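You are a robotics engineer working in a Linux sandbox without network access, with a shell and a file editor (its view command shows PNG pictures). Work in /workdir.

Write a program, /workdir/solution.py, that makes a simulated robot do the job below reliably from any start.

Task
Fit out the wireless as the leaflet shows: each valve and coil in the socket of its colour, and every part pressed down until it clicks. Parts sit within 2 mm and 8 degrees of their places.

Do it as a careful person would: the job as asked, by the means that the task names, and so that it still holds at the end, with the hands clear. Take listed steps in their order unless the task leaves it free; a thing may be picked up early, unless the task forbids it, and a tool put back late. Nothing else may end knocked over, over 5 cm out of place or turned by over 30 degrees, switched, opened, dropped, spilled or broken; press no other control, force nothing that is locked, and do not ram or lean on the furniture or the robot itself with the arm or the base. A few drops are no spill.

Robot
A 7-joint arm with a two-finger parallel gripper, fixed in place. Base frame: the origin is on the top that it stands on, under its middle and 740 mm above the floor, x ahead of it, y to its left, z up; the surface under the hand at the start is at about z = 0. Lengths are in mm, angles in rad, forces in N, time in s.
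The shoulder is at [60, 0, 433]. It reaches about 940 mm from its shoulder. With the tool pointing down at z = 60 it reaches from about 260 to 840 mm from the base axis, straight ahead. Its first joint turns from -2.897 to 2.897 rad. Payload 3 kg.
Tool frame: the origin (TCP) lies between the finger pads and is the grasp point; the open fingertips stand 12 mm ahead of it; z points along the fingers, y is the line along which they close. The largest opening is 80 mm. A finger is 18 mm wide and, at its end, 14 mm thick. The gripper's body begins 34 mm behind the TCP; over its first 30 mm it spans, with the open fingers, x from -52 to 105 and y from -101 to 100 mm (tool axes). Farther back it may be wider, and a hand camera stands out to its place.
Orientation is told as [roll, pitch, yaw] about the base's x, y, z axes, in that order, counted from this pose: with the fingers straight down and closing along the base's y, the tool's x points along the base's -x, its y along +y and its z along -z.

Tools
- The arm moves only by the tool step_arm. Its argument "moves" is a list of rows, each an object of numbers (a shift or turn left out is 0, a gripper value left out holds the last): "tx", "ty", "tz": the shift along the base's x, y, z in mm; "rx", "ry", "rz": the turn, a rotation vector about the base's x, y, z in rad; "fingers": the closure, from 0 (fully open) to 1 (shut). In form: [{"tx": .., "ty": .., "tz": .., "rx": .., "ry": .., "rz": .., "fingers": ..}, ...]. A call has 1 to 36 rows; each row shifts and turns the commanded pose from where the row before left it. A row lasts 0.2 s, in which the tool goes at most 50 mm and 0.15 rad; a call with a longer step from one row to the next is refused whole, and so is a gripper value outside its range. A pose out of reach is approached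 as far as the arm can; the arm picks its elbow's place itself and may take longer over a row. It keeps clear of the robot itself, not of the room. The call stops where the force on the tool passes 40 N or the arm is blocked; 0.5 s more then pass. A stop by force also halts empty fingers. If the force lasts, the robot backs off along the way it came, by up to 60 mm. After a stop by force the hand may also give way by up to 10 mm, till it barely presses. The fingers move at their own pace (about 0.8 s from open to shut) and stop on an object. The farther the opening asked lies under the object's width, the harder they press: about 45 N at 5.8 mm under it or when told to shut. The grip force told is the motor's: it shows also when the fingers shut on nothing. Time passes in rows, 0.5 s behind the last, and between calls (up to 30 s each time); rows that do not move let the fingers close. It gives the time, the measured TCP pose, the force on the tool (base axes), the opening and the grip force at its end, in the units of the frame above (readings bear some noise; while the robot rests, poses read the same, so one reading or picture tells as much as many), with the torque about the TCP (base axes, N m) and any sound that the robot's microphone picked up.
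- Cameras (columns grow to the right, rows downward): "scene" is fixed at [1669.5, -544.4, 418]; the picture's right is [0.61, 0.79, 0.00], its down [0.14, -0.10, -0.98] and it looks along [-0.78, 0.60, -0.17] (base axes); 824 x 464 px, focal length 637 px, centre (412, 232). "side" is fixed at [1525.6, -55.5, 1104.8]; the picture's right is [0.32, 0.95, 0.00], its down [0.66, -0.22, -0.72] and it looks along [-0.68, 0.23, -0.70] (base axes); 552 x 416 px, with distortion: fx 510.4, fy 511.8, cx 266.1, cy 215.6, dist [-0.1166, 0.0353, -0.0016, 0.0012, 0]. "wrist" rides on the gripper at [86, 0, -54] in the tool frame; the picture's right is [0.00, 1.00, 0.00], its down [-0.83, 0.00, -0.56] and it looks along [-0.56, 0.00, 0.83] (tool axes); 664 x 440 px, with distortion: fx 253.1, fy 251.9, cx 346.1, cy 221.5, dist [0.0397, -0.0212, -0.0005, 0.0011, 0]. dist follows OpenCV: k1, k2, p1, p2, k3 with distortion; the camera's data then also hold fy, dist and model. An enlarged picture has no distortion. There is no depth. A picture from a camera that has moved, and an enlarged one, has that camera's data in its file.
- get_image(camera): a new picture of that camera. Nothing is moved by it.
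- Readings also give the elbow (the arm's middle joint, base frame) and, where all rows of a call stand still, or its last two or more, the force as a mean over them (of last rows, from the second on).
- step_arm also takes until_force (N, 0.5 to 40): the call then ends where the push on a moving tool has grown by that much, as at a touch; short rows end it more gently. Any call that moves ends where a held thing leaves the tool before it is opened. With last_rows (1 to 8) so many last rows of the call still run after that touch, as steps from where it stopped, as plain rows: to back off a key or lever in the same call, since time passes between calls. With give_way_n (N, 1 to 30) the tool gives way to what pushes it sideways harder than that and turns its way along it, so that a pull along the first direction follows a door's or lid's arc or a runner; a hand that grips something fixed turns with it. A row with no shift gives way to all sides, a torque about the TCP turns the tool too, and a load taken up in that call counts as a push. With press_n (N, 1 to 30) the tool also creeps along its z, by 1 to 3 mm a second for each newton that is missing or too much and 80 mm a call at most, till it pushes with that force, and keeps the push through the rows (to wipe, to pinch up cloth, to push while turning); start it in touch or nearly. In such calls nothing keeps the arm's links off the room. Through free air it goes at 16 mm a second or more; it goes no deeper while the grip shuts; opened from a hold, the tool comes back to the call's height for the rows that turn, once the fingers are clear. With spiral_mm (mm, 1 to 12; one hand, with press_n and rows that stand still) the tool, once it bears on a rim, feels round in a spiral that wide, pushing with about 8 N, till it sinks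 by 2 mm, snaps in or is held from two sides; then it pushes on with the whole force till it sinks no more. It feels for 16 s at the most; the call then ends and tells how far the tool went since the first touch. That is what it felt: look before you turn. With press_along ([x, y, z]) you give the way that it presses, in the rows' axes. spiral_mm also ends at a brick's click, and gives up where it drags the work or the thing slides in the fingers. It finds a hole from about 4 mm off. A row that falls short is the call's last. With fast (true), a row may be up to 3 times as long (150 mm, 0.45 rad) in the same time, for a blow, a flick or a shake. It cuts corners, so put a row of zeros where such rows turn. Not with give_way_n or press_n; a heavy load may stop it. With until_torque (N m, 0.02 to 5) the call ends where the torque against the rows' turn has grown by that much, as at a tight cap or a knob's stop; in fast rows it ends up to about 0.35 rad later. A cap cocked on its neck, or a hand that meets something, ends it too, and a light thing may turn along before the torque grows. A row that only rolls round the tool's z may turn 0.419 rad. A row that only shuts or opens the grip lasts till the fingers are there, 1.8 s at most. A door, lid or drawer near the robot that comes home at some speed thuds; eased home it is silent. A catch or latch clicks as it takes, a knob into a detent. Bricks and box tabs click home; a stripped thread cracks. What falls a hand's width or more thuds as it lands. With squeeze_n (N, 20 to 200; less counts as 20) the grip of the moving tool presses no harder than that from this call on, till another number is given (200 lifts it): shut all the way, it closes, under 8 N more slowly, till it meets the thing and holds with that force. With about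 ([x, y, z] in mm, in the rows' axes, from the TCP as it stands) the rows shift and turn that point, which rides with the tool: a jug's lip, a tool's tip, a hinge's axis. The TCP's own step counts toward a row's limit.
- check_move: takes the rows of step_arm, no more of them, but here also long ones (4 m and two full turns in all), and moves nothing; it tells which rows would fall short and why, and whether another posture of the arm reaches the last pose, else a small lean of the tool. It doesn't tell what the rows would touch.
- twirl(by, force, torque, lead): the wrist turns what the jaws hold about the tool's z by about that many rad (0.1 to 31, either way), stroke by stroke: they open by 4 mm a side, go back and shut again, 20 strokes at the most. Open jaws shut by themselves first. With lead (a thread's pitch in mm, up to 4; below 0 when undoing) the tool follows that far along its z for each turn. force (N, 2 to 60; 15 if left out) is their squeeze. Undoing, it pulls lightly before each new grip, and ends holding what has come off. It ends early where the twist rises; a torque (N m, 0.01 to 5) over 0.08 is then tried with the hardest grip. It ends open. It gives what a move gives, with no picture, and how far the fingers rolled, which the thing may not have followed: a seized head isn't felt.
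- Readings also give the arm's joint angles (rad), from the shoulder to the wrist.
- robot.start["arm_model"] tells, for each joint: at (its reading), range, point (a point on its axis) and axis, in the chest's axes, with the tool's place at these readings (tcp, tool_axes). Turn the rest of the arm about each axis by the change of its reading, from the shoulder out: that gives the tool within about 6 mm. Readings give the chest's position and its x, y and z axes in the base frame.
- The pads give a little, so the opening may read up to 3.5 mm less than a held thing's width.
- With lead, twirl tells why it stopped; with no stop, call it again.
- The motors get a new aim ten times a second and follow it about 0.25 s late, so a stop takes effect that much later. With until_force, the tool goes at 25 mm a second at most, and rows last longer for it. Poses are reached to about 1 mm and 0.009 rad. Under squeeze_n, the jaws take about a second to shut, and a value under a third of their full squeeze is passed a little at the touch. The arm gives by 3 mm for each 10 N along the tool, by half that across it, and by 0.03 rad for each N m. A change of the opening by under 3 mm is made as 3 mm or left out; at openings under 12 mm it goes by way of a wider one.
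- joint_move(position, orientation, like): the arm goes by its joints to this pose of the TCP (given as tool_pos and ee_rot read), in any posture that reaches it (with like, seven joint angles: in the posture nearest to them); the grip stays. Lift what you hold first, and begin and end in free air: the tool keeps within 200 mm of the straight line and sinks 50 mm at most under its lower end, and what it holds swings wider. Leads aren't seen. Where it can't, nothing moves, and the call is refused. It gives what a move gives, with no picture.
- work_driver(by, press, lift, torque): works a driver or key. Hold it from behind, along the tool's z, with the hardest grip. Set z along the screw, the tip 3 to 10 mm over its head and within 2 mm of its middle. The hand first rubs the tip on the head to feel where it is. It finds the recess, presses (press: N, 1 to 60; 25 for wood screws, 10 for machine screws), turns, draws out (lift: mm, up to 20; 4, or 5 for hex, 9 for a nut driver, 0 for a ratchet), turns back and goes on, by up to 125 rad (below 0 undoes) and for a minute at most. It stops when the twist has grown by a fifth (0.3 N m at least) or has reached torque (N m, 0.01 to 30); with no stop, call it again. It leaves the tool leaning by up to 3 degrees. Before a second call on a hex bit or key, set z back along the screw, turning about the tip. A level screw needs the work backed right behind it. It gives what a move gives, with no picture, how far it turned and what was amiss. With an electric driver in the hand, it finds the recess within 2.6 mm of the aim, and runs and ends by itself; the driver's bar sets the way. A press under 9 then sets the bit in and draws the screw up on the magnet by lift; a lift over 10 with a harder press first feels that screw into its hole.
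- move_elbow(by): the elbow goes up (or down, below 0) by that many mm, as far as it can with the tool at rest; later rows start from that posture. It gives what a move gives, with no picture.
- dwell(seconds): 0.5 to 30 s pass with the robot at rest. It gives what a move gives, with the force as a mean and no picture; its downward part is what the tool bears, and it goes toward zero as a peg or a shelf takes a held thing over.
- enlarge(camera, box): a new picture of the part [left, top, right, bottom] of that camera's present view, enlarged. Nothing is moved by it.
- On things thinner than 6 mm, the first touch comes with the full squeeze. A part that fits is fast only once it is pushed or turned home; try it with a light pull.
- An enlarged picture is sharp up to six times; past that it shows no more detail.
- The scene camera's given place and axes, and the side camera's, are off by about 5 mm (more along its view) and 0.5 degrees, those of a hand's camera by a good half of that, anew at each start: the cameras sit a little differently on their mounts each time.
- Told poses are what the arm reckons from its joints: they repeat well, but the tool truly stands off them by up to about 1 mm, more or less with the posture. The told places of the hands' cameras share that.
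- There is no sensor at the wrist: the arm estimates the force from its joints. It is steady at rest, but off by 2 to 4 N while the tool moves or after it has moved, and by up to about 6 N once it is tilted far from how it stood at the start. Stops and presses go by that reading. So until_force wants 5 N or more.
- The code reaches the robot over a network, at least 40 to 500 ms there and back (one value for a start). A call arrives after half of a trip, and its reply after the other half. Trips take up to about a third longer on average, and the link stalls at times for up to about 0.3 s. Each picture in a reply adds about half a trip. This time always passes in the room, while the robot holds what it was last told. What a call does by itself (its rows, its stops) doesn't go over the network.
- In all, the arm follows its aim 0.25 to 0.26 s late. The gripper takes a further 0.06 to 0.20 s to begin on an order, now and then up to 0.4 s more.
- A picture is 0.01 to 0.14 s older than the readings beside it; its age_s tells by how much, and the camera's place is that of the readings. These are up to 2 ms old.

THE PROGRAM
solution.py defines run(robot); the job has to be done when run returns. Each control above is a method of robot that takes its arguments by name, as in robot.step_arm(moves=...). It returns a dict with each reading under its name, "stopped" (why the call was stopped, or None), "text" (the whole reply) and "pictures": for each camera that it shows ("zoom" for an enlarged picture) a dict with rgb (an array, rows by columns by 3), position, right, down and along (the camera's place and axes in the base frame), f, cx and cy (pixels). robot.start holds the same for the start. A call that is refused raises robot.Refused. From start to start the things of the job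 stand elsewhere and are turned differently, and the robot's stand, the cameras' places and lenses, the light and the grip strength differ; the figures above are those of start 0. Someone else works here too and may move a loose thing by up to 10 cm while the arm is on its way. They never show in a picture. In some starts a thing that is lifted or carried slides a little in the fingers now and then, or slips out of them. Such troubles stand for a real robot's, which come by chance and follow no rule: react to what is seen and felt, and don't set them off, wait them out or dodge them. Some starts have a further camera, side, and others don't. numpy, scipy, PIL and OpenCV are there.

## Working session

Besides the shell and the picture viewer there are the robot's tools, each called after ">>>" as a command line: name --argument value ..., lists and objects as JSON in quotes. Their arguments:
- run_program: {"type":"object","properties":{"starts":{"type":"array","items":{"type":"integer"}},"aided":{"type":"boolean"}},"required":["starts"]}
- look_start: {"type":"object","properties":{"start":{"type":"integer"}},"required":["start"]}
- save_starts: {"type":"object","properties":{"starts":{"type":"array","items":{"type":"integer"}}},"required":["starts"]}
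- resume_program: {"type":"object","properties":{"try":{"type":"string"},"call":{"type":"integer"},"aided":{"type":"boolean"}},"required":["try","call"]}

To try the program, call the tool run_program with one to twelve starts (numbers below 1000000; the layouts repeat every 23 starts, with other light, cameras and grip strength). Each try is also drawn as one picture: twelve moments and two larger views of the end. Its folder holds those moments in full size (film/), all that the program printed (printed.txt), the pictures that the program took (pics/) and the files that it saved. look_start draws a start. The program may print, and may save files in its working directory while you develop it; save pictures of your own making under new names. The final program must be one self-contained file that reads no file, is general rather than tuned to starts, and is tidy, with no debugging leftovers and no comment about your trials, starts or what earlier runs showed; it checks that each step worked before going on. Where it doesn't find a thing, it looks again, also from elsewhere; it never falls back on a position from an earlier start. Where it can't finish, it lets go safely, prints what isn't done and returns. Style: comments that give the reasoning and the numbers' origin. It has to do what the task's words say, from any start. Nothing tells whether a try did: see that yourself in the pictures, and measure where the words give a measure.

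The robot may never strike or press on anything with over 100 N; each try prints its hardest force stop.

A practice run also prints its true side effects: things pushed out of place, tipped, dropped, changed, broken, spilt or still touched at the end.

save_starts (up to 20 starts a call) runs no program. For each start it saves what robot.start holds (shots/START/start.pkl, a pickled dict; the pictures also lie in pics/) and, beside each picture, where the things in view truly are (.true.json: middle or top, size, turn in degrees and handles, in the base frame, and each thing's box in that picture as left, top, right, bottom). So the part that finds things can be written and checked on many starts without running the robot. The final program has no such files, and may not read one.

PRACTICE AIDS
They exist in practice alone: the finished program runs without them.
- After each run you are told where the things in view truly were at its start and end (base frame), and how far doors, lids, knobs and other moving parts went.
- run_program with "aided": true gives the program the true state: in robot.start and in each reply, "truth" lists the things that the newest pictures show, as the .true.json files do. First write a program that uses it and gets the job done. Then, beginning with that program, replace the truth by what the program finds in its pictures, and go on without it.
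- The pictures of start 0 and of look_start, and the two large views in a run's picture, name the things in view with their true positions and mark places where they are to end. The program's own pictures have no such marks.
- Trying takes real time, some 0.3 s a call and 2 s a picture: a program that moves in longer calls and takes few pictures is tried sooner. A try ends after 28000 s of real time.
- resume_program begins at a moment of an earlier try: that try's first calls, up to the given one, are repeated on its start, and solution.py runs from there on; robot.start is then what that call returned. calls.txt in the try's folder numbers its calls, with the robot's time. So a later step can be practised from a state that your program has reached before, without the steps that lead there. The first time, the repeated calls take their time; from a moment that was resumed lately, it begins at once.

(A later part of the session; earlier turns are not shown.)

```bash
cd /workdir; cat src/d_motion.py src/e_camera.py src/f_fit.py
```

```text
# --------------------------------------------------------------------------
# Moving
# --------------------------------------------------------------------------

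class Setback(Exception):
    """A step didn't work; the job goes on from a fresh look."""


class Dropped(Setback):
    """The part has left the fingers."""


FULL_OPENING = 80.0
ARM_MARGIN = 12.0
FREE_AIR = 26.0         # joint moves begin and end at least this far from everything


def reach(world, tools, near=None, margin=ARM_MARGIN):
    """For each tool pose, the cost of the handiest free posture (infinite if there is none), and that posture."""
    costs, best = np.full(len(tools), np.inf), np.zeros((len(tools), 7))
    q, which = postures(tools, 0.12)
    cost = awkwardness(q) + (0 if near is None else 0.25 * np.linalg.norm(q - near, axis=1))
    order = np.lexsort((cost, which))
    order = order[cost[order] < 8]
    rank = np.arange(len(order)) - np.searchsorted(which[order], which[order])
    for k in (0, 2, 5, 9, 14):
        trial = order[(rank == k) & (cost[order] < costs[which[order]] - 0.3)]
        if len(trial):
            total = cost[trial] + clumsiness(q[trial]) + np.where(world.arm_gap(q[trial]) > margin, 0, np.inf)
            better = total < costs[which[trial]]
            costs[which[trial[better]]], best[which[trial[better]]] = total[better], q[trial[better]]
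    return costs, best


class Arm:
    """The robot's calls, with the commanded pose and what the hand holds kept track of."""

    def __init__(self, robot):
        self.robot = robot
        self.sounds = []
        self.held = None          # the name of the part in the fingers
        self.in_hand = None       # its pose in the tool frame
        self.grip_width = None
        self.note(robot.start)
        self.aim = self.tool
        self.lag = np.zeros(6)    # by how much the commanded pose has lately led the measured one

    def note(self, reply):
        self.reply = reply
        self.tool = pose(Rotation.from_euler('xyz', reply['ee_rot']).as_matrix() @ FINGERS_DOWN, reply['tool_pos'])
        self.q = np.array(reply['joint angles'], float)
        self.force = np.array(reply['wrist_force'], float)
        self.opening = reply['gripper_width']
        if reply.get('heard'):
            self.sounds.append(str(reply['heard']))

    def check_hold(self):
        """The fingers are told to shut, so they close further as soon as the part has gone."""
        if self.held and self.opening < min(0.6 * self.grip_width, self.grip_width - 3):
            name, self.held = self.held, None
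            raise Dropped(f'the {name} left the fingers')

    def line(self, T, step=30.0, **options):
        """Go straight to T at step mm a row; tell whether the call was stopped on the way."""
        shift, twist = difference(self.aim, T)
        count = int(max(1, np.ceil(np.linalg.norm(shift) / step), np.ceil(np.linalg.norm(twist) / 0.1)))
        count = min(count, 36)
        row = dict(zip(('tx', 'ty', 'tz', 'rx', 'ry', 'rz'), (np.r_[shift, twist] / count).tolist()))
        start = self.aim
        self.note(self.robot.step_arm(moves=[row] * count, **options))
        stopped = bool(self.reply['stopped'])
        self.aim = T
        if stopped:
            # A touch leaves the commanded pose on the line, as far along as the tool got.
            part = (self.tool[:3, 3] - start[:3, 3]) @ shift / max(shift @ shift, 1e-9)
            self.aim = pose(Rotation.from_rotvec(np.clip(part, 0, 1) * twist).as_matrix() @ start[:3, :3],
                            start[:3, 3] + part * shift)
        if np.linalg.norm(self.aim[:3, 3] - self.tool[:3, 3]) > 4 and np.linalg.norm(self.force) < 6:
            self.aim, stopped = self.tool, True      # the rows fell short
        self.check_hold()
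        return stopped

    def steer(self, T, **options):
        """Like line, but allowing for the joints' friction, which leaves the tool up to 1 mm off its aim."""
        stopped = self.line(pose(Rotation.from_rotvec(self.lag[3:]).as_matrix() @ T[:3, :3], T[:3, 3] + self.lag[:3]),
                            **options)
        if not stopped:
            self.lag += 0.6 * (np.concatenate(difference(self.tool, self.aim)) - self.lag)
        return stopped

    def fingers(self, opening, **options):
        self.note(self.robot.step_arm(moves=[{'fingers': float(np.clip(1 - opening / FULL_OPENING, 0, 1))}], **options))

    def moving_points(self, body=HAND_COARSE):
        """The hand with what it holds, in the tool frame."""
        load = [carry(self.in_hand, SHAPES[self.held].hull)] if self.held else []
        return np.concatenate([body, finger_points(self.opening)[::3]] + load)

    def route(self, world, goal):
        """Postures that lead to the goal clear of everything, or None.

        The joints go evenly from here to there, corrected so that the tool keeps to a low arch:
        what it carries stays over the table and has not far to fall.
        """
        points = self.moving_points()
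        load = carry(self.in_hand, SHAPES[self.held].hull[::8]) if self.held else NO_PINS

        def gaps(q):
            return np.minimum(world.gap(links(q)[-1], points), world.arm_gap(q, load))

        def arch(a, b, lift):
            t = np.linspace(0, 1, int(np.abs(b - a).max() / 0.7) + 2 + (lift > 0) * 2)[:, None]
            q = a + t * (b - a)
            ends = links(np.stack([a, b]))[-1][:, :3, 3]
            want = ends[0] + t * (ends[1] - ends[0]) + lift * np.sqrt(np.sin(np.pi * t).clip(0)) * UP
            # Go round the robot's own column rather than past it.
            out = want[:, :2] - SHOULDER[:2]
            least = min(380, np.linalg.norm(ends[:, :2] - SHOULDER[:2], axis=1).min())
            want[:, :2] = SHOULDER[:2] + unit(out) * np.maximum(np.linalg.norm(out, axis=1, keepdims=True), least)
            for _ in range(15):
                J = jacobian(q)[:, :3] * np.sqrt(np.clip(np.minimum(q - JOINT_LOW, JOINT_HIGH - q), 0, 0.5))[:, None]
                error = (want - links(q)[-1][:, :3, 3]) / 1000
                move = (np.swapaxes(J, 1, 2) @ np.linalg.solve(J @ np.swapaxes(J, 1, 2) + 2e-3 * np.eye(3),
                                                               error[..., None]))[..., 0]
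                move *= np.sqrt(np.clip(np.minimum(q - JOINT_LOW, JOINT_HIGH - q), 0, 0.5))
                q[1:-1] = np.clip(q + move.clip(-0.15, 0.15), JOINT_LOW + 0.1, JOINT_HIGH - 0.1)[1:-1]
            return q

        def clear(path):
            fine = np.concatenate([np.linspace(a, b, int(np.abs(b - a).max() / 0.05) + 3)[:-1]
                                   for a, b in zip(path, path[1:])] + [path[-1:]])
            gap = gaps(fine)
            # The ends may be nearer to things than the 20 mm that is kept on the way.
            return (gap > min(20, gap[0] - 1, gap[-1] - 1)).all() and np.abs(np.diff(path, axis=0)).max() < 1.1

        for lift in (0, 50, 110, 180, 260):
            path = arch(self.q, goal, lift)
            if clear(path):
                return path
        draw = np.random.default_rng(0)
        for _ in range(60):
            via = np.clip((self.q + goal) / 2 + draw.normal(0, 0.6, 7), JOINT_LOW + 0.2, JOINT_HIGH - 0.2)
            if gaps(via[None])[0] > 30:
                path = np.concatenate([arch(self.q, via, 40), arch(via, goal, 40)[1:]])
                if clear(path):
                    return path
        return None

    def travel(self, world, goal):
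        """Go through free air to the posture goal."""
        path = self.route(world, goal)
        if path is None:
            raise Setback('no free way for the arm')
        self.lag = np.zeros(6)
        for q in path[1:]:
            T = links(q)[-1]
            try:
                self.note(self.robot.joint_move(
                    position=T[:3, 3].tolist(), like=q.tolist(),
                    orientation=Rotation.from_matrix(T[:3, :3] @ FINGERS_DOWN).as_euler('xyz').tolist()))
            except self.robot.Refused as refusal:
                raise Setback(f'a move was refused ({refusal})') from None
            arrived = np.linalg.norm(T[:3, 3] - self.tool[:3, 3]) < 5
            self.aim = T if arrived else self.tool
            self.check_hold()
            if not arrived:
                raise Setback(f'a move was stopped ({self.reply["stopped"]})')

    def way_out(self, world, T, q):
        """The nearest pose in free air that a straight move from T leads to, and the posture there."""
        points, options = self.moving_points(), []
        lengths = np.arange(0, 250, 8.0)
        for k, way in enumerate((UP, unit(2 * UP - T[:3, 2]), unit(UP - T[:3, 2]), -T[:3, 2])):
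            path = shifted(T, lengths[:, None] * way)
            gap = world.gap(path, points)
            end = np.argmax((gap > FREE_AIR) | (lengths == lengths[-1]))
            there = follow(q[None], path[end])
            if np.isfinite(there).all() and (there > JOINT_LOW).all() and (there < JOINT_HIGH).all():
                squeeze = np.maximum(min(gap[0], 4) - gap[:end + 1].min(), 0)
                options.append((squeeze + 0.5 * k + 20 * (gap[end] < FREE_AIR), path[end], there[0]))
        if not options:
            raise Setback('no straight way out')
        return min(options, key=lambda option: option[0])[1:]

    def come(self, world, T, q):
        """Go to the pose T among things, with the posture q: through free air first, then feeling its way."""
        outside, posture = self.way_out(world, T, q)
        self.travel(world, posture)
        if np.linalg.norm(outside[:3, 3] - T[:3, 3]) > 1 and self.line(T, until_force=10):
            self.line(outside)
            raise Setback('the hand met something on its way in')

    def rise(self, world):
        """Get out into free air."""
        outside = self.way_out(world, self.aim, self.q)[0]
        if np.linalg.norm(outside[:3, 3] - self.aim[:3, 3]) > 1:
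            self.line(outside, step=15)

# --------------------------------------------------------------------------
# The wrist camera
# --------------------------------------------------------------------------

def camera_pose(picture):
    axes = np.stack([picture['right'], picture['down'], picture['along']], 1)
    return pose(Rotation.from_matrix(axes).as_matrix(), picture['position'])


def sample(image, uv):
    """The image's values at the pixel positions uv (..., 2)."""
    flat = uv.reshape(-1, 2).astype(np.float32)
    flat = np.concatenate([flat, np.zeros((1024 - len(flat) % 1024, 2), np.float32)]).reshape(-1, 1024, 2)
    values = cv2.remap(image, flat, None, cv2.INTER_LINEAR, borderMode=cv2.BORDER_CONSTANT)
    return values.reshape((-1,) + image.shape[2:])[:uv.size // 2].reshape(uv.shape[:-1] + image.shape[2:])


class View:
    """An enlarged picture (these have no distortion) with the camera's and the tool's pose."""

    def __init__(self, picture, told_mount, correction, opening):
        self.rgb = np.asarray(picture['rgb'], np.float32)
        self.f, self.centre = picture['f'], np.array([picture['cx'], picture['cy']])
        self.told = camera_pose(picture)
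        self.camera = self.told @ correction
        self.tool = self.told @ inv(told_mount)
        self.opening = opening

    @property
    def eye(self):
        return self.camera[:3, 3]

    def open_view(self):
        """1 in the pixels that the fingers leave free, with 2 mm to spare."""
        mask = np.ones(self.rgb.shape[:2], np.float32)
        for finger in np.split(finger_points(self.opening), 2):
            for low, high in ((-6, 12), (-22, -6), (-34, -22)):
                piece = finger[(finger[:, 2] >= low) & (finger[:, 2] <= high)]
                piece = (piece[:, None] + grid(*[(-2, 2)] * 3)).reshape(-1, 3)
                cv2.fillConvexPoly(mask, cv2.convexHull(self.project(carry(self.tool, piece)).astype(np.int32)), 0)
        return mask

    def clear(self, points):
        """Which points lie in the picture and not behind the fingers."""
        return (sample(self.open_view, self.project(points)) > 0.99) & ((points - self.eye) @ self.camera[:3, 2] > 20)

    def project(self, points, camera=None):
        camera = self.camera if camera is None else camera
        local = (points - camera[:3, 3]) @ camera[:3, :3]
        return local[..., :2] / np.maximum(local[..., 2:], 1) * self.f + self.centre

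    def rays(self, uv):
        return unit(np.concatenate([(uv - self.centre) / self.f, np.ones(uv.shape[:-1] + (1,))], -1)
                    @ self.camera[:3, :3].T)

    def on_level(self, uv, z):
        rays = self.rays(uv)
        return self.eye + rays * (z - self.eye[2]) / np.minimum(rays[..., 2:], -1e-3)

    def inside(self, uv, border=0):
        return ((uv >= border) & (uv <= np.array(self.rgb.shape[1::-1]) - 1 - border)).all(-1)


class Camera:
    """Aims the wrist camera and takes its pictures."""

    def __init__(self, arm):
        self.arm = arm
        self.lens = arm.robot.start['pictures']['wrist']
        self.told_mount = inv(arm.tool) @ camera_pose(self.lens)
        self.correction = np.eye(4)

    @property
    def mount(self):
        return self.told_mount @ self.correction

    def shoot(self, points=None):
        """A picture that is enlarged as far as it still shows the points; without points, the whole view."""
        size = np.array(self.lens['rgb'].shape[1::-1], float)
        middle, half = size / 2, size / 2 - 4
        if points is not None:
            local = carry(inv(self.arm.tool @ self.mount), points)
            uv = local[:, :2] / np.maximum(local[:, 2:], 1) * self.lens['f'] + [self.lens['cx'], self.lens['cy']]
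            half = half * np.clip((np.ptp(uv, axis=0) / size).max(), 1 / 6, 1)
            middle = np.clip((uv.min(0) + uv.max(0)) / 2, half + 2, size - half - 2)
        reply = self.arm.robot.enlarge(camera='wrist', box=np.r_[middle - half, middle + half].tolist())
        if reply.get('heard'):
            self.arm.sounds.append(str(reply['heard']))
        view = View(reply['pictures']['zoom'], self.told_mount, self.correction, self.arm.opening)
        dev_view(view, self.arm, reply)  #DEV
        return view

    def aim(self, world, target, directions, distances, costs=0.0, side=None):
        """Bring the camera to face the target from one of the directions; the cheapest is preferred.

        With side given, the picture's long side is laid along it.
        """
        which, distance, roll = grid(range(len(directions)), distances, np.arange(0, 360, 15) * DEG).T
        back = unit(np.asarray(directions, float))[which.astype(int)]
        eyes = pose(frame_along(-back) @ turn(2, roll), target + back * distance[:, None])
        tools = eyes @ inv(self.mount)
        cost = np.broadcast_to(costs, len(directions))[which.astype(int)] + np.abs(distance - distances[0]) / 100
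        if side is not None:
            cost = cost + 4 * (1 - np.abs(eyes[:, :3, 0] @ side))
        free = world.gap(tools, self.arm.moving_points()) > 30
        effort, q = reach(world, tools[free], self.arm.q, margin=25)
        effort += cost[free]
        for k in np.argsort(effort)[:12:3]:
            if np.isfinite(effort[k]) and self.arm.route(world, q[k]) is not None:
                return self.arm.travel(world, q[k])
        raise Setback('no place to look from')


def from_above(azimuth, lean):
    """Unit vectors that lean by so much from the vertical, toward these azimuths."""
    azimuth, lean = np.broadcast_arrays(azimuth, lean)
    return np.stack([np.cos(azimuth) * np.sin(lean), np.sin(azimuth) * np.sin(lean), np.cos(lean)], -1)


def spot_case(view):
    """The case's rough pose from a wide view, or None: four coloured sockets in their pattern on a dark panel."""
    log = np.log(cv2.GaussianBlur(view.rgb, (0, 0), 1) + 8)
    r, g, b = np.moveaxis(log, -1, 0)
    # Thresholds in log ratios, about halfway between each socket's colour and grey (or bare wood, for gold).
    masks = {'red': r - np.maximum(g, b) > 0.45, 'green': g - np.maximum(r, b) > 0.15,
             'blue': b - np.maximum(r, g) > 0.12, 'gold': (g - b > 0.4) & (r - g < 0.5)}
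    _, _, stats, centres = cv2.connectedComponentsWithStats((masks['blue'] | masks['green']).astype(np.uint8))
    seeds = view.on_level(centres[1:][stats[1:, 4] > 60], SOCKET_TOP) * [1, 1, 0]
    seeds = seeds[np.linalg.norm(seeds, axis=1) < 1100]
    if not len(seeds):
        return None
    panel = grid(spaced(-125, 125, 12), (-68, 0, 68), [PANEL_TOP])
    discs = {colour: np.concatenate([ring(k, SOCKET_TOP, 10) for k in (13, 17)]) + [x, y, 0]
             for x, y, _, colour in SOCKETS.values() if colour in masks}

    def scores(T):
        seen = [sample(masks[c].astype(np.float32), view.project(carry(T, p))).mean(-1) for c, p in discs.items()]
        light = np.mean([sample(log.max(-1), view.project(carry(T, p))).mean(-1) for p in discs.values()], 0)
        dark = (sample(log.max(-1), view.project(carry(T, panel))) < light[:, None] - 0.4).mean(-1)
        return np.mean(seen + [dark], 0)

    index, yaw = grid(range(len(seeds)), np.arange(0, 360, 3) * DEG).T
    T = np.concatenate([pose(turn(2, yaw), seeds[index.astype(int)]) @ pose(p=(-SOCKETS[n][0], -SOCKETS[n][1], 0))
                        for n in ('blue coil', 'green coil')])
    x = grid(*[spaced(-8, 8, 2)] * 2, [0], [0], [0], spaced(-4, 4, 1) * DEG)
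    T = T[scores(T).argmax()] @ small_motion(x)
    score = scores(T)
    return T[score.argmax()] if score.max() > 0.8 else None


def socket_pixel(view, case, name):
    """Where the middle of a free socket's top is in the picture, from its holes; None if it doesn't show."""
    x, y, radius, _ = SOCKETS[name]
    cell, reach = 0.25, 24
    span = spaced(-radius - 3 - reach, radius + 3 + reach, cell)
    uv = view.project(carry(case, grid(span + x, span + y, [SOCKET_TOP]))).reshape(len(span), len(span), 2)
    flat = np.log(sample(view.rgb.max(-1), uv) + 15)
    skip = int(reach / cell)
    xy = grid(span[skip:-skip], span[skip:-skip]).reshape(len(span) - 2 * skip, -1, 2)
    holes = np.clip((np.linalg.norm(xy[:, :, None] - SHAPES[name].pins[:, :2], axis=-1).min(-1) - 2.15) / 0.7 + 0.5, 0, 1)
    disc = np.linalg.norm(xy, axis=-1) < radius
    rough = cv2.matchTemplate(flat, (holes * disc).astype(np.float32), cv2.TM_CCOEFF_NORMED)
    inner = int((radius + 3 - 12.5) / cell)
    exact = cv2.matchTemplate(flat[inner:-inner, inner:-inner], holes[inner:-inner, inner:-inner].astype(np.float32),
                              cv2.TM_CCOEFF_NORMED)
    # The disc tells the place to a few mm, since its side shows too; the holes then tell it exactly.
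    near = np.linalg.norm(np.indices(rough.shape).T - np.unravel_index(rough.argmax(), rough.shape), axis=-1).T
    i, j = np.unravel_index(np.where(near < 5 / cell, exact, -1)[1:-1, 1:-1].argmax(), np.subtract(exact.shape, 2))
    patch = exact[i:i + 3, j:j + 3]
    if patch[1, 1] < 0.7 or patch[1, 1] < patch.max():
        return None
    fine = [(v[0] - v[2]) / (2 * (v[0] - 2 * v[1] + v[2])) for v in (patch[:, 1], patch[1])]
    return view.project(carry(case, np.r_[(np.array([i, j]) + 1 + fine) * cell - reach + [x, y], SOCKET_TOP]))


def fit_case(views, case, correction=None):
    """The case's pose from its free sockets, and the camera's mounting error unless that is given.

    Also returns how many sockets were used.
    """
    seen = [(k, np.array(SEATS[name], float), socket_pixel(view, case, name))
            for k, view in enumerate(views) for name in SOCKETS]
    seen = [s for s in seen if s[2] is not None]

    def unpack(x):
        return (case @ pose(turn(2, x[3]), x[:3]), small_motion(x[4:10]) if correction is None else correction)

    def misfit(x):
        T, fix = unpack(x)
        slips = x[10:].reshape(-1, 3)
        pixels = [views[k].project(carry(T, p) + slips[k], views[k].told @ fix) - uv for k, p, uv in seen]
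        # Spreads: 0.2 px for a socket, 0.3 mm for the arm's reckoning in each posture, 1 mm for the table's
        # height, and the 3 mm and 0.3 degrees by which the hand's camera is said to be off.
        return np.r_[np.ravel(pixels) / 0.2, x[10:] / 0.3, x[2], x[[0, 1, 3]] / 100, x[4:7] / 3, x[7:10] / (0.3 * DEG)]

    x = least_squares(misfit, np.zeros(10 + 3 * len(views)), loss='soft_l1', f_scale=2, x_scale='jac').x
    good = (np.abs(misfit(x)[:2 * len(seen)]).reshape(-1, 2).max(1) < 6).sum() if seen else 0
    return unpack(x) + (good,)



# --------------------------------------------------------------------------
# Fitting a shape's edges to pictures
# --------------------------------------------------------------------------

def outline(shape, eye, step):
    """Points on the edges that show from the eye, their tangents, and which lie on pins; all in the shape's frame."""
    points, tangents, on_pin = [], [], []

    def line(a, b, pin=False, step=step):
        count = int(np.linalg.norm(b - a) / step + 0.5)
        points.append(a + (np.arange(count)[:, None] + 0.5) / max(count, 1) * (b - a))
        tangents.append(np.tile(unit(b - a), (count, 1)))
        on_pin.append(np.full(count, pin))

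    def turned(profile, foot, pin=False):
        z, r = np.array([p[:2] for p in profile], float).T
        normal = unit(np.stack([np.diff(z), -np.diff(r)], 1))
        e = eye - foot
        # A stretch faces the eye where the cosine of the azimuth from the eye's is over limit / slope.
        limit, slope = normal[:, 0] * r[:-1] + normal[:, 1] * (z[:-1] - e[2]), normal[:, 0] * np.hypot(e[0], e[1])
        for k in np.flatnonzero(np.abs(limit) < np.abs(slope)):
            for a in np.arctan2(e[1], e[0]) + np.array([1, -1]) * np.arccos(limit[k] / slope[k]):
                ends = [foot + [r[j] * np.cos(a), r[j] * np.sin(a), z[j]] for j in (k, k + 1)]
                line(*ends, pin, step / (1 + pin))
        for k in range(1, len(z) - 1):
            rim = ring(r[k], z[k], int(2 * np.pi * r[k] / step) + 4)
            front = (unit(rim[:, :2]) @ unit(e[:2]))[:, None] * slope[k - 1:k + 1] > limit[k - 1:k + 1]
            marked = profile[k - 1][2] != profile[k][2] or (normal[k - 1] @ normal[k] < 0.5 and not pin)
            shown = rim[front.any(1) if marked else front[:, 0] != front[:, 1]]
            points.append(shown + foot)
            tangents.append(unit(np.cross(UP, shown)))
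            on_pin.append(np.full(len(shown), pin))

    turned(shape.profile, np.zeros(3))
    for foot in shape.pins:
        turned(PIN_PROFILE, foot, True)
    for box in np.array(shape.bars, float):
        front = np.stack([eye < box[0], eye > box[1]])
        for k, i, j in itertools.product(range(3), (0, 1), (0, 1)):
            if front[i, k - 1] or front[j, k - 2]:
                ends = box.copy()
                ends[:, k - 1], ends[:, k - 2] = box[i, k - 1], box[j, k - 2]
                line(*ends)
    points, tangents, on_pin = map(np.concatenate, (points, tangents, on_pin))
    sight = points[:, None] + unit(eye - points)[:, None] * np.r_[0.8, 1.5:30:1.5, 30:110:4][:, None]
    free = shape.distance(sight, wires=False).min(1) > -0.3
    return points[free], tangents[free], on_pin[free]


def edges_near(view, points, tangents, window):
    """The picture's edges up to window mm across a model's edge.

    Returns their offsets (mm) and strengths (0 to 1), one row for each point, and the direction in
    space along which the offsets count.
    """
    uv = view.project(points)
    along = unit(view.project(points + 0.3 * tangents) - uv)
    across = along[:, ::-1] * [1, -1]
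    local = carry(inv(view.camera), points)
    scale = view.f / local[:, 2]
    blur = max(0.8, window * np.median(scale) / 10)
    reach = int(window * np.median(scale) + 3 * blur) + 1
    offsets = np.arange(-reach, reach + 1.0)
    lines = uv[:, None] + offsets[:, None] * across[:, None]
    strip = sum(sample(view.rgb, lines + k * max(1, 0.3 * np.median(scale)) * along[:, None]) for k in range(-2, 3)) / 5
    # Contrast is taken against the local brightness, so that edges in shadow count as well.
    slope = np.linalg.norm(ndimage.gaussian_filter1d(strip, blur, axis=1, order=1), axis=2) * blur
    light = ndimage.gaussian_filter1d(strip.max(2), 3 * blur, axis=1) + 20
    before, here, after = slope[:, :-2], slope[:, 1:-1], slope[:, 2:]
    peak = (here > before) & (here >= after) & view.inside(lines[:, 1:-1], 3 * blur)
    place = offsets[1:-1] + 0.5 * (before - after) / np.minimum(before - 2 * here + after, -1e-6) * peak
    contrast = (here / light[:, 1:-1]) ** 2
    direction = np.c_[across, -(across * local[:, :2]).sum(1) / local[:, 2]] @ view.camera[:3, :3].T
    return place / scale[:, None], peak * contrast / (contrast + 0.08 ** 2), direction


def visible_outline(shape, T, view, world, step):
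    """The outline without what the fingers, the picture's border or other things cut off."""
    pieces = [(outline(piece, carry(inv(T), view.eye) - place, step), place) for piece, place in shape.pieces]
    points, tangents, on_pin = map(np.concatenate, zip(*[(p + place, t, pin) for (p, t, pin), place in pieces]))
    placed = carry(T, points)
    shown = view.clear(placed)
    sight = placed[shown, None] + unit(view.eye - placed[shown])[:, None] * np.r_[2:30:3, 30:200:7][:, None]
    shown[shown] = world.distance(sight, floor=False, within=1.0).min(1) > -0.7
    return placed[shown], tangents[shown] @ T[:3, :3].T, on_pin[shown]


def fit_edges(shape, T, views, world, windows=(4, 2, 1), spread=(5, 5, 5, 0.2, 0.2, 0.2), pivot=None, pins=True):
    """The pose near T at which the shape's edges lie on the pictures' edges, and the share of them that do.

    spread is how far each shift and turn, in the shape's own axes about the pivot, is expected to be off.
    Each model point is drawn to all the edges near it, with a pull that narrows from round to round.
    Of several views each may be off by a shift of its own, since the arm's reckoning errs with the posture.
    """
    pivot = pose(p=shape.middle if pivot is None else pivot)
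    first, share, slips = T @ pivot, 0.0, np.zeros((len(views), 3))
    spread = np.r_[spread, np.full(slips.size, 0.6 if len(views) > 1 else 0.01)]
    for window in windows:
        frame, rows = T @ pivot, []
        for k, view in enumerate(views):
            points, tangents, on_pin = visible_outline(shape, T, view, world, 1.5)
            keep = pins | ~on_pin
            if keep.sum() > 5:
                place, strength, direction = edges_near(view, points[keep] + slips[k], tangents[keep], window)
                local = direction @ frame[:3, :3]
                rows.append((place, strength, np.c_[local, np.cross(carry(inv(frame), points[keep]), local),
                                                    np.kron(np.eye(len(views))[k], direction)]))
        if not rows:
            break
        so_far = np.r_[np.concatenate(difference(np.eye(4), inv(first) @ frame)), slips.ravel()]
        x = np.zeros(len(spread))
        for width in np.geomspace(window / 2, window / 6, 12):
            # Neighbouring points err together, so that only about every fourth one counts.
            A, b, support = np.diag(spread ** -2), -so_far / spread ** 2, []
            for place, strength, J in rows:
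                pull = strength * np.exp(-0.5 * ((place - (J @ x)[:, None]) / width) ** 2)
                total = pull.sum(1) + 0.25
                A = A + (J.T * (pull.sum(1) / total)) @ J / (4 * width ** 2)
                b = b + J.T @ ((pull * place).sum(1) / total) / (4 * width ** 2)
                support.append(pull.max(1))
            x = np.linalg.solve(A, b)
        T, share = frame @ small_motion(x) @ inv(pivot), np.concatenate(support).mean()
        slips += x[6:].reshape(-1, 3)
    return T, share


def find_spin(shape, T, view, world):
    """For each turn of the part about its axis, how well the pins' edges show in the picture."""
    foot = foot_of(shape)
    scores = np.zeros(len(SPINS))
    for k, spin in enumerate(SPINS[:len(SPINS) // len(shape.pins)]):
        points, tangents, on_pin = visible_outline(foot, T @ pose(turn(2, spin)), view, world, 1.5)
        if on_pin.any():
            place, strength, _ = edges_near(view, points[on_pin], tangents[on_pin], 1.5)
            scores[k::len(SPINS) // len(shape.pins)] = ((strength * np.exp(-0.5 * (place / 0.4) ** 2)).max(1) - 0.35).sum()
    return scores


def best_spin(shape, T, scores):
    """The pose turned to the best of the scores, and by how much that stands out from the rest."""
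    period = len(SPINS) // len(shape.pins)
    best = (scores.argmax() + period // 2) % period - period // 2
    apart = np.abs((np.arange(len(SPINS)) - best + period / 2) % period - period / 2) > 4
    return T @ pose(turn(2, SPINS[best])), scores.max() - max(scores[apart].max(), 0)


SPINS = np.arange(0, 360, 3) * DEG


@functools.cache
def foot_of(shape):
    return Shape(shape.profile[:3] + [(20, 0, None)], pins=shape.pins)
```

```bash
cd /workdir; cat src/g_find.py
```

```text
# --------------------------------------------------------------------------
# Finding the parts by their colours
# --------------------------------------------------------------------------

# Colours measured against the grey socket's, as log(red / green), log(blue / green) and log brightness: the
# three means, the three spreads, and the correlation of the first two.  The backgrounds' spreads in
# brightness are doubled for shadows and patches of sun.
COLOURS = {
    'pine': (0.22, -0.38, 0.20, 0.035, 0.045, 0.30, -0.7),
    'board': (0.15, -0.28, -0.25, 0.030, 0.035, 0.40, -0.6),
    'beech': (0.31, -0.39, -0.05, 0.035, 0.050, 0.28, -0.6),
    'mahogany': (0.37, -0.21, -0.55, 0.090, 0.090, 0.40, 0.0),
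    'dark': (0.08, -0.09, -0.96, 0.050, 0.060, 0.35, -0.6),
    'black': (0.05, -0.09, -0.85, 0.075, 0.110, 0.33, -0.8),
    'brown': (0.20, -0.14, -0.83, 0.060, 0.075, 0.25, -0.6),
    'cream': (0.07, -0.16, 0.00, 0.025, 0.030, 0.30, -0.7),
    'metal': (0.04, -0.06, 0.11, 0.035, 0.045, 0.30, -0.8),
    'grey': (0.01, -0.02, -0.06, 0.030, 0.030, 0.25, -0.7),
    'gold': (0.25, -0.78, 0.15, 0.040, 0.100, 0.30, -0.4),
    'red': (0.93, -0.14, 0.00, 0.140, 0.060, 0.30, -0.5),
    'green': (-0.54, -0.44, -0.28, 0.100, 0.060, 0.30, 0.6),
    'blue': (-0.28, 0.43, -0.03, 0.070, 0.055, 0.30, -0.8),
}
MATERIALS = list(COLOURS)


def grey_socket_colour(views, case):
    points = carry(case, ring(15, SOCKET_TOP, 30) + (SOCKETS['grey valve'][:2] + (0,)))
    return np.median(np.concatenate([sample(view.rgb, view.project(points))[view.clear(points)] for view in views]), 0)


def likelihoods(rgb, white):
    """The log likelihood of each material at each pixel: long-tailed, and with a floor for odd colours."""
    log = np.log(rgb / white + 0.1).astype(np.float32)
    features = log[..., 0] - log[..., 1], log[..., 2] - log[..., 1], log.max(-1)
    layers = []
    for *numbers, rho in COLOURS.values():
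        a, b, light = [(f - mean) / spread for f, mean, spread in zip(features, numbers[:3], numbers[3:])]
        square = (a * a - 2 * rho * a * b + b * b) / (1 - rho ** 2) + light * light
        layers.append(np.log((1 + square / 5) ** -4 / float(np.prod(numbers[3:]) * np.sqrt(1 - rho ** 2)) + 1))
    return np.stack(layers, -1)


def draw_world(view, world, uv):
    """What should show at the pixels uv (n, 2): its distance, and its material ('' where that isn't known)."""
    rays = view.rays(uv)
    depth, material = np.full(len(uv), 3000.0), np.full(len(uv), '', 'U8')

    def enter(t, hit, name):
        nearer = hit & (t > 0) & (t < depth)
        depth[nearer], material[nearer] = t[nearer], np.broadcast_to(name, len(uv))[nearer]

    def local(T):
        return carry(inv(T), view.eye), rays @ T[:3, :3] + 1e-12

    def box(T, corners, side, top=None):
        eye, way = local(T)
        ends = (np.array(corners)[:, None] - eye) / way
        t = ends.min(0).max(1)
        point = eye + t[:, None] * way
        enter(t, t < ends.max(0).min(1), side if top is None else np.where(top(point), 'dark', side))

    def post(T, x, y, radius, top, name):
        eye, way = local(T @ pose(p=(x, y, 0)))
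        a, b = (way[:, :2] ** 2).sum(1), way[:, :2] @ eye[:2]
        square = b * b - a * (eye[:2] @ eye[:2] - radius ** 2)
        near, far = [(sign * np.sqrt(square.clip(0)) - b) / a for sign in (-1, 1)]
        ends = (np.array([[0], [top]]) - eye[2]) / way[:, 2]
        t = np.maximum(near, ends.min(0))
        enter(t, (square > 0) & (t < np.minimum(far, ends.max(0))), name)

    box(world.board, TABLE_BOX, 'pine')
    box(world.board, BOARD_BOX, 'board')
    for corners in RACK_BOXES:
        box(world.board, corners, 'beech', lambda p: hole_distance(p) < 0)
    box(world.case, CASE_BOX, 'mahogany', lambda p: (np.abs(p[:, :2]) < np.subtract(CASE_BOX[1][:2], 5)).all(1))
    box(world.case, NAME_PLATE, '')
    box(np.eye(4), STAND_BOX, '')
    box(world.board, (LEAFLET_BOX[0], LEAFLET_BOX[1][:2] + (2,)), '')
    box(world.board @ pose(turn(0, -LEAFLET_LEAN), LEAFLET_BOX[0]), ((0, 0, 0), (420, 5, 330)), '')
    for place in ROBOT_POSTS:
        post(np.eye(4), *place, '')
    for x, y, radius, colour in SOCKETS.values():
        post(world.case, x, y, radius, SOCKET_TOP, colour)
    return depth, material


def draw_part(view, name, T, uv):
    """The part's distance at the pixels uv, found by stepping along their rays; infinite where it doesn't show."""
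    shape, depth = SHAPES[name], np.full(len(uv), np.inf)
    eye, way = carry(inv(T), view.eye), view.rays(uv) @ T[:3, :3]
    t = way @ (shape.middle - eye)
    near = np.flatnonzero(np.linalg.norm(eye + t[:, None] * way - shape.middle, axis=1) < shape.reach + 2)
    t = t[near] - shape.reach
    for _ in range(30):
        gap = shape.distance(eye + t[:, None] * way[near], wires=False) - 1
        t += gap
    depth[near[gap < 0.3]] = t[gap < 0.3]
    return depth


class Search:
    """Looks for parts in a set of views, by how much better than the bare scene they explain the colours."""

    def __init__(self, views, world, white):
        self.views, self.world, self.maps = views, world, []
        for view in views:
            small = cv2.blur(view.rgb, (3, 3))[::2, ::2]
            uv = grid(*map(range, small.shape[:2]))[:, ::-1] * 2
            depth, material = draw_world(view, world, uv)
            material = material.reshape(small.shape[:2])
            like = likelihoods(small, white)
            # Some part not yet found may show anywhere, and next to a border between two materials either may.
            plain = like.max(-1) - 3
            for k, name in enumerate(MATERIALS):
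                plain = np.maximum(plain, like[..., k] * ndimage.maximum_filter(material == name, 3))
            # A colour that is clipped in only some channels has a false hue.
            clipped = (small.max(-1) > 250) & (small.min(-1) < 220)
            known = ndimage.minimum_filter(material != '', 3) & (view.open_view[::2, ::2] > 0) & ~clipped
            known[[0, -1]] = known[:, [0, -1]] = False
            self.maps.append((uv, depth.reshape(known.shape), known, np.maximum(like - plain[..., None], -3)))
        self.covers = {}
        for name, T in world.parts.items():
            self.place(name, T)

    def place(self, name, T):
        self.world = self.world.with_part(name, T)
        self.covers[name] = [draw_part(view, name, T, uv).reshape(depth.shape)
                             for view, (uv, depth, _, _) in zip(self.views, self.maps)]

    def remove(self, name):
        self.world = self.world.without(name)
        del self.covers[name]

    def evidence(self, name):
        """For each view: how far one can see, and the votes, leaving out what the other parts explain."""
        layers = []
        for k, (_, depth, known, votes) in enumerate(self.maps):
            others = np.min([c[k] for n, c in self.covers.items() if n != name] + [np.full(depth.shape, np.inf)], 0)
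            layers.append((np.where(known & (others > depth), depth, 0), votes))
        return layers

    def votes(self, layers, points, colours):
        """For each view: the votes for these colours at the points (..., n, 3), and where they count."""
        for view, (depth, votes) in zip(self.views, layers):
            u, v = np.moveaxis(np.clip(view.project(points) / 2 + 0.5, 0, np.array(depth.shape[::-1]) - 1), -1, 0)
            u, v = u.astype(int), v.astype(int)
            back = view.eye - points
            distance = np.sqrt(np.einsum('...i,...i->...', back, back))
            yield votes[v, u, colours], distance < depth[v, u] + 5, back / distance[..., None]

    def score(self, layers, name, T, every=1):
        """The votes summed over the part's visible area at the poses T, and that area (cm2, all views together)."""
        shape = SHAPES[name]
        colours = np.array([MATERIALS.index(c) for c in shape.colours[::every]])
        normals = shape.normals[::every] @ np.swapaxes(T[:, :3, :3], 1, 2)
        total = area = 0
        for vote, shown, back in self.votes(layers, carry(T, shape.points[::every]), colours):
            cosine = np.einsum('...i,...i->...', normals, back).clip(0)
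            facing = cosine * shown * (0.16 * every)
            # Bare metal that mirrors the table has no colour of its own.
            mirrors = (colours == MATERIALS.index('metal')) & (2 * cosine * normals[..., 2] - back[..., 2] < 0.1)
            vote = np.where(mirrors, np.maximum(vote, 0), vote)
            total, area = total + (facing * vote).sum(1), area + facing.sum(1)
        return total, area

    def seeds(self, layers, name, region):
        """The few places of the region where the views agree best on the part's telling colour."""
        key = SHAPES[name].key
        patch = grid((-9, 0, 9), (-9, 0, 9), [0])
        total = sum((np.maximum(vote, -0.5) * shown).sum(1) for vote, shown, _ in
                    self.votes(layers, region[:, None] + patch, MATERIALS.index(key[0])))
        seeds = []
        for _ in range(6):
            seeds.append(region[total.argmax()])
            total = np.where(np.linalg.norm(region - seeds[-1], axis=1) < 22, -np.inf, total)
        return np.array(seeds)

    def polish(self, layers, name, T):
        """Improve a pose by trying random ones round it, ever more narrowly; the part has to rest on something."""
        shape, draw = SHAPES[name], np.random.default_rng(0)
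        middle, others = pose(p=shape.middle), self.world.without(name)
        spread = np.array([5, 5, 5, 0.2, 0.2, 0.4 * bool(shape.bars)])
        for _ in range(16):
            x = draw.normal(0, 1, (80, 6)) * spread * draw.uniform(0.2, 1.4, (80, 1))
            x[0] = 0
            tries = T @ middle @ small_motion(x) @ inv(middle)
            total, area = self.score(layers, name, tries, 2)
            gap = np.abs(others.gap(tries, shape.hull[::3], within=25.0) - 0.5)
            total = total - 0.03 * area.max() * np.maximum(gap - 2, 0)
            best = total.argmax()
            T, spread = tries[best], 0.88 * spread
        return T, total[best]

    def find(self, name, region, guess=None):
        """The part's best pose with its telling colour in the region, the mean vote for it, and the area seen."""
        shape, layers = SHAPES[name], self.evidence(name)
        axes = [frame_along(from_above(np.arange(0, 360, step) * DEG, lean * DEG))
                for lean, step in ((0, 360), (25, 45), (50, 24), (72, 18), (90, 15), (108, 18), (135, 45), (180, 360))]
        spins = turn(2, np.arange(0, 180, 30 if shape.bars else 180) * DEG)
        turns = pose((np.concatenate(axes)[:, None] @ spins).reshape(-1, 3, 3)) @ pose(p=(0, 0, -shape.key[1]))
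        tries = (pose(p=self.seeds(layers, name, region))[:, None] @ turns).reshape(-1, 4, 4)
        holes = carry(self.world.board, np.c_[RACK_HOLES, [RACK_TOP] * len(RACK_HOLES)])
        holes = holes[np.linalg.norm(holes[:, None] - region, axis=-1).min(1) < 30]
        tries = np.concatenate([tries, pose(self.world.board[:3, :3] @ spins, holes[:, None]).reshape(-1, 4, 4)])
        total = self.score(layers, name, tries, 3)[0]
        starts = [] if guess is None else [guess]
        for _ in range(5):
            starts.append(tries[total.argmax()])
            alike = (tries[:, :3, 2] @ starts[-1][:3, 2] > 0.8) & (np.linalg.norm(tries[:, :3, 3] - starts[-1][:3, 3], axis=1) < 45)
            total = np.where(alike, -np.inf, total)
        T = max((self.polish(layers, name, start) for start in starts), key=lambda found: found[1])[0]
        return (T,) + self.judge(name, T)

    def judge(self, name, T):
        """The mean vote for the part at this pose, and the area seen."""
        total, area = self.score(self.evidence(name), name, T[None])
        return total[0] / max(area[0], 1), area[0]
```

```bash
cd /workdir; cat src/h_plan.py
```

```text
# --------------------------------------------------------------------------
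# Planning: how to hold a part, and where to set it down on the way
# --------------------------------------------------------------------------

TURNS = 36              # grips are tried every 10 degrees round a part's axis
PLAY = 6.0              # the open fingers leave at least this much room round the part, both sides together
LEAST_GAP = 1.5         # the errors of the camera and the arm together stay under this
APPROACH = 45.0
REGRIP = 6.0            # the cost of setting a part down and taking it again


def hand_gap(world, tools, opening):
    """How near the hand comes to anything at the tool poses; the body counts as 2 mm bigger than it is."""
    gap = world.gap(tools, finger_points(opening), within=15.0)
    for points in (HAND_COARSE, HAND_FINE[HAND_FINE[:, 2] > -103]):
        for free in np.array_split(np.flatnonzero(gap > LEAST_GAP), len(gap) // 1000 + 1):
            gap[free] = np.minimum(gap[free], world.gap(tools[free], points, within=15.0) - 2)
    return gap


def hand_costs(world, tools, openings, near=None):
    """The cost of coming to each tool pose and leaving it, both along the fingers and straight up; and the posture."""
    gap = np.zeros(len(tools))
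    for opening in np.unique(openings):
        some = np.flatnonzero(openings == opening)
        gap[some] = hand_gap(world, tools[some], opening)
        points = np.concatenate([finger_points(opening), HAND_COARSE[HAND_COARSE[:, 2] > -103]])
        for back, up in ((15, 0), (30, 0), (APPROACH, 0), (0, 15), (0, 35)):
            some = some[gap[some] > LEAST_GAP]
            away = shifted(tools[some], up * UP - back * tools[some, :3, 2])
            gap[some] = np.minimum(gap[some], world.gap(away, points, within=15.0))
    costs, q = np.full(len(tools), np.inf), np.zeros((len(tools), 7))
    free = gap > LEAST_GAP
    costs[free], q[free] = reach(world, tools[free], near)
    return costs + 8 * np.exp(-gap.clip(0) / 2.5), q


class Grips:
    """The ways to hold a part, as tool poses in its frame: one row for each kind, one column for each turn.

    A kind is a height on the part's axis, a tilt of the fingers from that axis (above 0 the camera
    goes toward the pins), and how far ahead of the TCP the axis passes between the pads.
    """

    def __init__(self, name):
        shape = SHAPES[name]
        tilts = np.union1d(np.arange(-130, 131, 10), (25, 35, 45, 55))
        height, tilt, ahead = grid(shape.grips, tilts, (2, 5, 8)).T
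        kinds = pose(turn(1, -tilt * DEG) @ FINGERS_DOWN, height[:, None] * UP) @ pose(p=-ahead[:, None] * UP)
        tools = pose(turn(2, np.arange(TURNS) * 2 * np.pi / TURNS)) @ kinds[:, None]
        width = np.array([shape.width(h) for h in height])
        fits = np.ones(tools.shape[:2], bool)
        for k, T in enumerate(tools if shape.bars else tools[:, :1]):
            fits[k] &= shape.distance(carry(T, finger_points(width[k] + 1))).min(1) > -0.4
            if fits[k].any():
                fits[k] &= shape.distance(carry(T, HAND_FINE[HAND_FINE[:, 2] > -103])).min(1) > 3
                fits[k] &= shape.distance(carry(T @ pose(p=(0, 0, -15)), finger_points(width[k] + PLAY))).min(1) > 1
        if shape.bars:
            fits &= (height[:, None] < 20) | (np.arange(TURNS) % (TURNS // 4) == 0)     # the mast is square
        keep = fits.any(1)
        self.tools, self.width, self.tilt = tools[keep], width[keep], tilt[keep]
        # A grip is the safer the more of the pads bears and the nearer it is to the part's middle.
        firm = np.interp(ahead, (2, 5, 8), (0, 0.4, 2.5)) + np.abs(height - shape.middle[2]) / 40
        self.cost = np.where(fits, firm[:, None], np.inf)[keep]
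        self.seating = np.interp(tilt, *shape.seating, left=np.inf, right=np.inf)[keep] + 3 * (ahead[keep] > 7)

    def costs(self, world, T, wanted=True, near=None):
        """The cost of each wanted grip on the part at the pose T."""
        tools = T @ self.tools
        wanted = wanted & np.isfinite(self.cost) & (tools[..., 2, 2] < 0.05)
        costs = np.full(self.cost.shape, np.inf)
        openings = np.broadcast_to(self.width[:, None] + PLAY, costs.shape)
        costs[wanted] = hand_costs(world, tools[wanted], openings[wanted], near)[0]
        return costs


@functools.cache
def grips_of(name):
    return Grips(name)


def symmetric_turns(name):
    """The turns about its axis that leave a part fit for its socket."""
    count = len(SHAPES[name].pins) or TURNS
    return pose(turn(2, np.arange(count) * 2 * np.pi / count))


def seat_costs(world, name):
    """For each grip, the cost of seating the part with it, turned whichever way is best."""
    grips = grips_of(name)
    costs = grips.costs(world.without(name), world.seat(name), np.isfinite(grips.seating)[:, None])
    costs += grips.seating[:, None]
    count = len(symmetric_turns(name))
    return np.tile(costs.reshape(len(costs), count, -1).min(1), count)


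def free_spots(world, name):
    """A few places on the table in front of the rack that are clear and in easy reach."""
    spots = carry(world.board, grid(spaced(-400, 400, 25), spaced(-310, -235, 25), [0]))
    room = world.without(name).distance(spots + 45 * UP, floor=False, within=130.0)
    cost = (130 - room) / 15 + np.abs(np.linalg.norm(spots, axis=1) - 520) / 60
    cost[room < SHAPES[name].reach + 25] = np.inf
    chosen = []
    while len(chosen) < 3 and np.isfinite(cost.min()):
        chosen.append(spots[cost.argmin()])
        cost[np.linalg.norm(spots - chosen[-1], axis=1) < 120] = np.inf
    return chosen


def stands(world, name):
    """Where the part can be stood upright: pins go into a free hole of the rack, the others stand on the table."""
    if not len(SHAPES[name].pins):
        return [pose(p=spot) for spot in free_spots(world, name)]
    holes = [world.board @ pose(p=(x, y, RACK_TOP)) for x, y in RACK_HOLES]
    others = world.without(name)
    body = SHAPES[name].hull[SHAPES[name].hull[:, 2] > 6]
    holes = [T for T in holes if others.gap(T, body) > 5]
    return sorted(holes, key=lambda T: abs(np.linalg.norm(T[:2, 3]) - 500))[:4]


def beds(world, name):
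    """Poses in which the part lies on a free spot: a row for each spot and direction, a column for each roll."""
    shape = SHAPES[name]
    # The aerial lies flat, on its base and on its mast's tip, which is 12 mm thinner and 115 mm farther on.
    droop, rolls = (np.arctan2(12, 115), np.array([90, 270])) if shape.bars else (0, np.arange(0, 360, 10))
    lying = turn(2, np.arange(0, 360, 30) * DEG)[:, None] @ turn(1, np.pi / 2 + droop) @ turn(2, rolls * DEG)
    lying = pose(lying) @ pose(p=-shape.middle)
    lying = shifted(lying, -carry(lying, shape.hull)[..., 2].min(-1)[..., None] * UP)
    return [row for spot in free_spots(world, name)[:2] for row in shifted(lying, spot)]


def onward_costs(world, name, seat):
    """For each grip, what it will cost to get the part seated from there, given the seat's costs."""
    grips = grips_of(name)
    upright = np.full(seat.shape, np.inf)
    for T in stands(world, name)[:2]:
        every_third = np.arange(TURNS) % 3 == 0
        upright = np.minimum(upright, grips.costs(world.without(name), T, every_third).min(1, keepdims=True))
    # Standing in the rack, a part is set down blind unless the camera has its pins in view.
    blind = 3.0 * ~np.isfinite(grips.seating)[:, None]
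    return np.minimum(seat, np.minimum(upright + blind + REGRIP, 2.5 * REGRIP) + min(seat.min(), 10))


def any_spin(name, costs):
    """The costs to expect while it isn't known how the pins are turned."""
    hidden = len(SHAPES[name].pins) and not SHAPES[name].bars
    return np.broadcast_to(costs.mean(1, keepdims=True), costs.shape) if hidden else costs


def lifts_free(world, name):
    """Whether the part can go straight up without lifting another one."""
    others = world.without(name)
    return others.gap(shifted(world.parts[name], np.array([8, 16, 25, 40])[:, None] * UP), SHAPES[name].hull).min() > -2.5


def best_grip(world, name, onward=0.0):
    """The cheapest grip on a loose part as (cost, tool pose in the part's frame, width)."""
    grips = grips_of(name)
    T = world.parts[name]
    lean = np.arccos(np.clip(-(T @ grips.tools)[..., 2, 2], -1, 1))
    least, total = grips.cost + onward + 0.5 * lean, np.full(lean.shape, np.inf)
    # The likeliest grips are tried first, and the others only while they could still be better.
    levels = np.sort(least[np.isfinite(least) & (lean < np.pi / 2)])[::500].tolist() + [np.inf]
    for low, high in zip(levels, levels[1:]):
        if low < total.min() - 1:
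            total = np.minimum(total, least + grips.costs(world.without(name), T, (least >= low) & (least < high)))
    k = np.unravel_index(total.argmin(), total.shape)
    return total[k], grips.tools[k], grips.width[k[0]]


def can_take(world, name):
    return lifts_free(world, name) and np.isfinite(best_grip(world, name)[0])


def placing_costs(world, name, in_hand, width, places, near=None):
    """The cost of bringing the held part down to each of the places and letting go, and the postures."""
    tools = places @ inv(in_hand)
    costs, q = np.full(len(places), np.inf), np.zeros((len(places), 7))
    some = tools[:, 2, 2] < 0.1
    costs[some], q[some] = hand_costs(world, tools[some], np.full(some.sum(), width + PLAY), near)
    return costs, q


def best_parking(world, name, in_hand, width, onward, spin_known, shun):
    """Where to set the held part down so that the next grip is a good one, as (pose, posture), or None.

    The place has to be well away from the points in shun.
    """
    grips, options = grips_of(name), []
    spins = pose(turn(2, np.arange(TURNS) * 2 * np.pi / TURNS))

    def allowed(T):
        return all(np.linalg.norm(T[:2, 3] - point[:2]) > 150 for point in shun)

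    for T in filter(allowed, stands(world, name)):
        costs, q = placing_costs(world, name, in_hand, width, T @ spins)
        costs[world.gap(shifted(T @ spins, 15 * UP), SHAPES[name].hull) < 3] = np.inf
        if np.isfinite(costs).any():
            # The hand's room round a standing part doesn't depend on how that is turned: one table serves all spins.
            table = np.full(grips.cost.shape, np.inf)
            kinds = np.isfinite(grips.seating)
            table[kinds] = hand_costs(world, (T @ grips.tools[kinds]).reshape(-1, 4, 4),
                                      np.repeat(grips.width[kinds] + PLAY, TURNS))[0].reshape(-1, TURNS)
            ahead = grips.cost + (onward if spin_known else any_spin(name, onward))
            # The spin may change by a step while the part is let go and taken again.
            ahead = ahead if SHAPES[name].bars else ndimage.maximum_filter1d(ahead, 3, axis=1, mode='wrap')
            costs += [(np.roll(table, -k, 1) + ahead).min() for k in range(TURNS)]
            options.append((costs.min(), T @ spins[costs.argmin()], q[costs.argmin()]))
    if min([option[0] for option in options] + [np.inf]) > REGRIP:
        for row in beds(world, name):
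            costs, q = placing_costs(world, name, in_hand, width, row)
            k = costs.argmin()
            if np.isfinite(costs[k]) and allowed(row[k]):
                again = best_grip(world.with_part(name, row[k]), name, any_spin(name, onward))[0]
                options.append((costs[k] + min(again, 40), row[k], q[k]))
    options = [option for option in options if np.isfinite(option[0])]
    return min(options, key=lambda option: option[0])[1:] if options else None


def best_push(world, name, movable=()):
    """A straight push with shut fingers that slides the part to where it can be taken, or None.

    It is given as (tool pose at the start, posture, the stroke).  The parts named movable may be shoved along.
    """
    shape, T = SHAPES[name], world.parts[name]
    others, track = world.without(name), world.without(name, *movable)
    level = T[:3, 2] * [1, 1, 0]
    ways = [world.board[:3, 0], world.board[:3, 1]] + [unit(level)] * bool(np.linalg.norm(level) > 0.5)
    options = []
    for way in ways + [-way for way in ways]:
        lengths = spaced(10, 280, 10)
        path = shifted(T, lengths[:, None] * way)
        on_table = box_distance(carry(inv(world.board) @ path, shape.middle) * [1, 1, 0], *np.multiply(TABLE_BOX, 0.8)) <= 0
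        free = np.minimum.accumulate((track.gap(path, shape.hull, floor=False) > -3) & on_table)
        length = next((length for length, there in list(zip(lengths[free], path[free]))[1::2]
                       if can_take(track.with_part(name, there), name)), None)
        if length is None:
            continue
        length = min(length + 20, lengths[free][-1])
        ends = carry(T, np.outer([shape.bottom, shape.top], UP))
        rear = (ends @ way).argmin()
        target = (ends[rear] + ends.mean(0)) / 2 if abs(way @ level) > 0.5 else ends.mean(0)
        quarter, sideways, forward, height = grid(range(4), (-30, -15, 0, 15, 30), (-20, 0, 20), (4, 10)).T
        tools = pose(turn(2, np.arctan2(way[1], way[0])) @ turn(0, sideways * DEG) @ turn(1, forward * DEG)
                     @ turn(2, quarter * np.pi / 2) @ FINGERS_DOWN, target) @ pose(p=(0, 0, -6))
        lowest = carry(T, shape.hull)[:, 2].min() + height
        tools = shifted(tools, (lowest - carry(tools, finger_points(0))[..., 2].min(1))[:, None] * UP)
        # Start as near behind the part as the hand can come down without touching it.
        behind = shifted(tools[:, None], -spaced(20, 110, 3)[:, None] * way)
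        clear = shape.distance(carry(inv(T) @ behind, finger_points(0)[::2])).min(-1) > 5
        tools = behind[np.arange(len(tools)), clear.argmax(1)][clear.any(1)]
        gap = np.min([hand_gap(world, shifted(tools, up * UP), 0) for up in (0, 15, 35)], 0)
        for step in spaced(10, length + 6, 15):
            some = gap > LEAST_GAP
            gap[some] = np.minimum(gap[some], hand_gap(others, shifted(tools[some], step * way), 0))
        tools, gap = tools[gap > LEAST_GAP], gap[gap > LEAST_GAP]
        costs, q = reach(others, tools)
        some = np.isfinite(costs)
        if some.any():
            last = follow(q[some], shifted(tools[some], length * way))
            costs[some] += np.nan_to_num(awkwardness(last), nan=np.inf, posinf=np.inf)
            # A part rolls off when pushed from the side, and a valve swerves when pushed on its dome.
            costs += (8 * np.exp(-gap / 2.5) + 2 * (1 + tools[:, 2, 2]) + length / 60
                      + 4 * np.linalg.norm(np.cross(way, level)) + 1.5 * (rear and name.endswith('valve')))
            k = costs.argmin()
            options.append((costs[k], tools[k], q[k], (length + 6) * way))
    options = [option for option in options if np.isfinite(option[0])]
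    return min(options, key=lambda option: option[0])[1:] if options else None


def way_to_free(world, name, loose):
    """What to do about a part that can't be taken: (a part to take away, None) or (a part to push, the push)."""
    middles = {n: carry(world.parts[n], SHAPES[n].middle) for n in list(loose) + [name]}
    apart = {n: np.linalg.norm(middles[n] - middles[name]) for n in loose if n != name}
    near = sorted((n for n in apart if apart[n] < 220), key=apart.get)
    handy = [n for n in near if can_take(world, n)]
    for other in handy:
        if can_take(world.without(other), name):
            return other, None
    if handy and can_take(world.without(*handy), name):
        return handy[0], None
    push = best_push(world, name)
    if push:
        return name, push
    for other in handy:
        if best_push(world.without(other), name):
            return other, None
    for other in [name] + [n for n in near if n not in handy]:
        push = best_push(world, other, [n for n in loose if n != other])
        if push:
            return other, push
    if handy:
        return handy[0], None
    raise Setback(f'no way to take the {name}')
```

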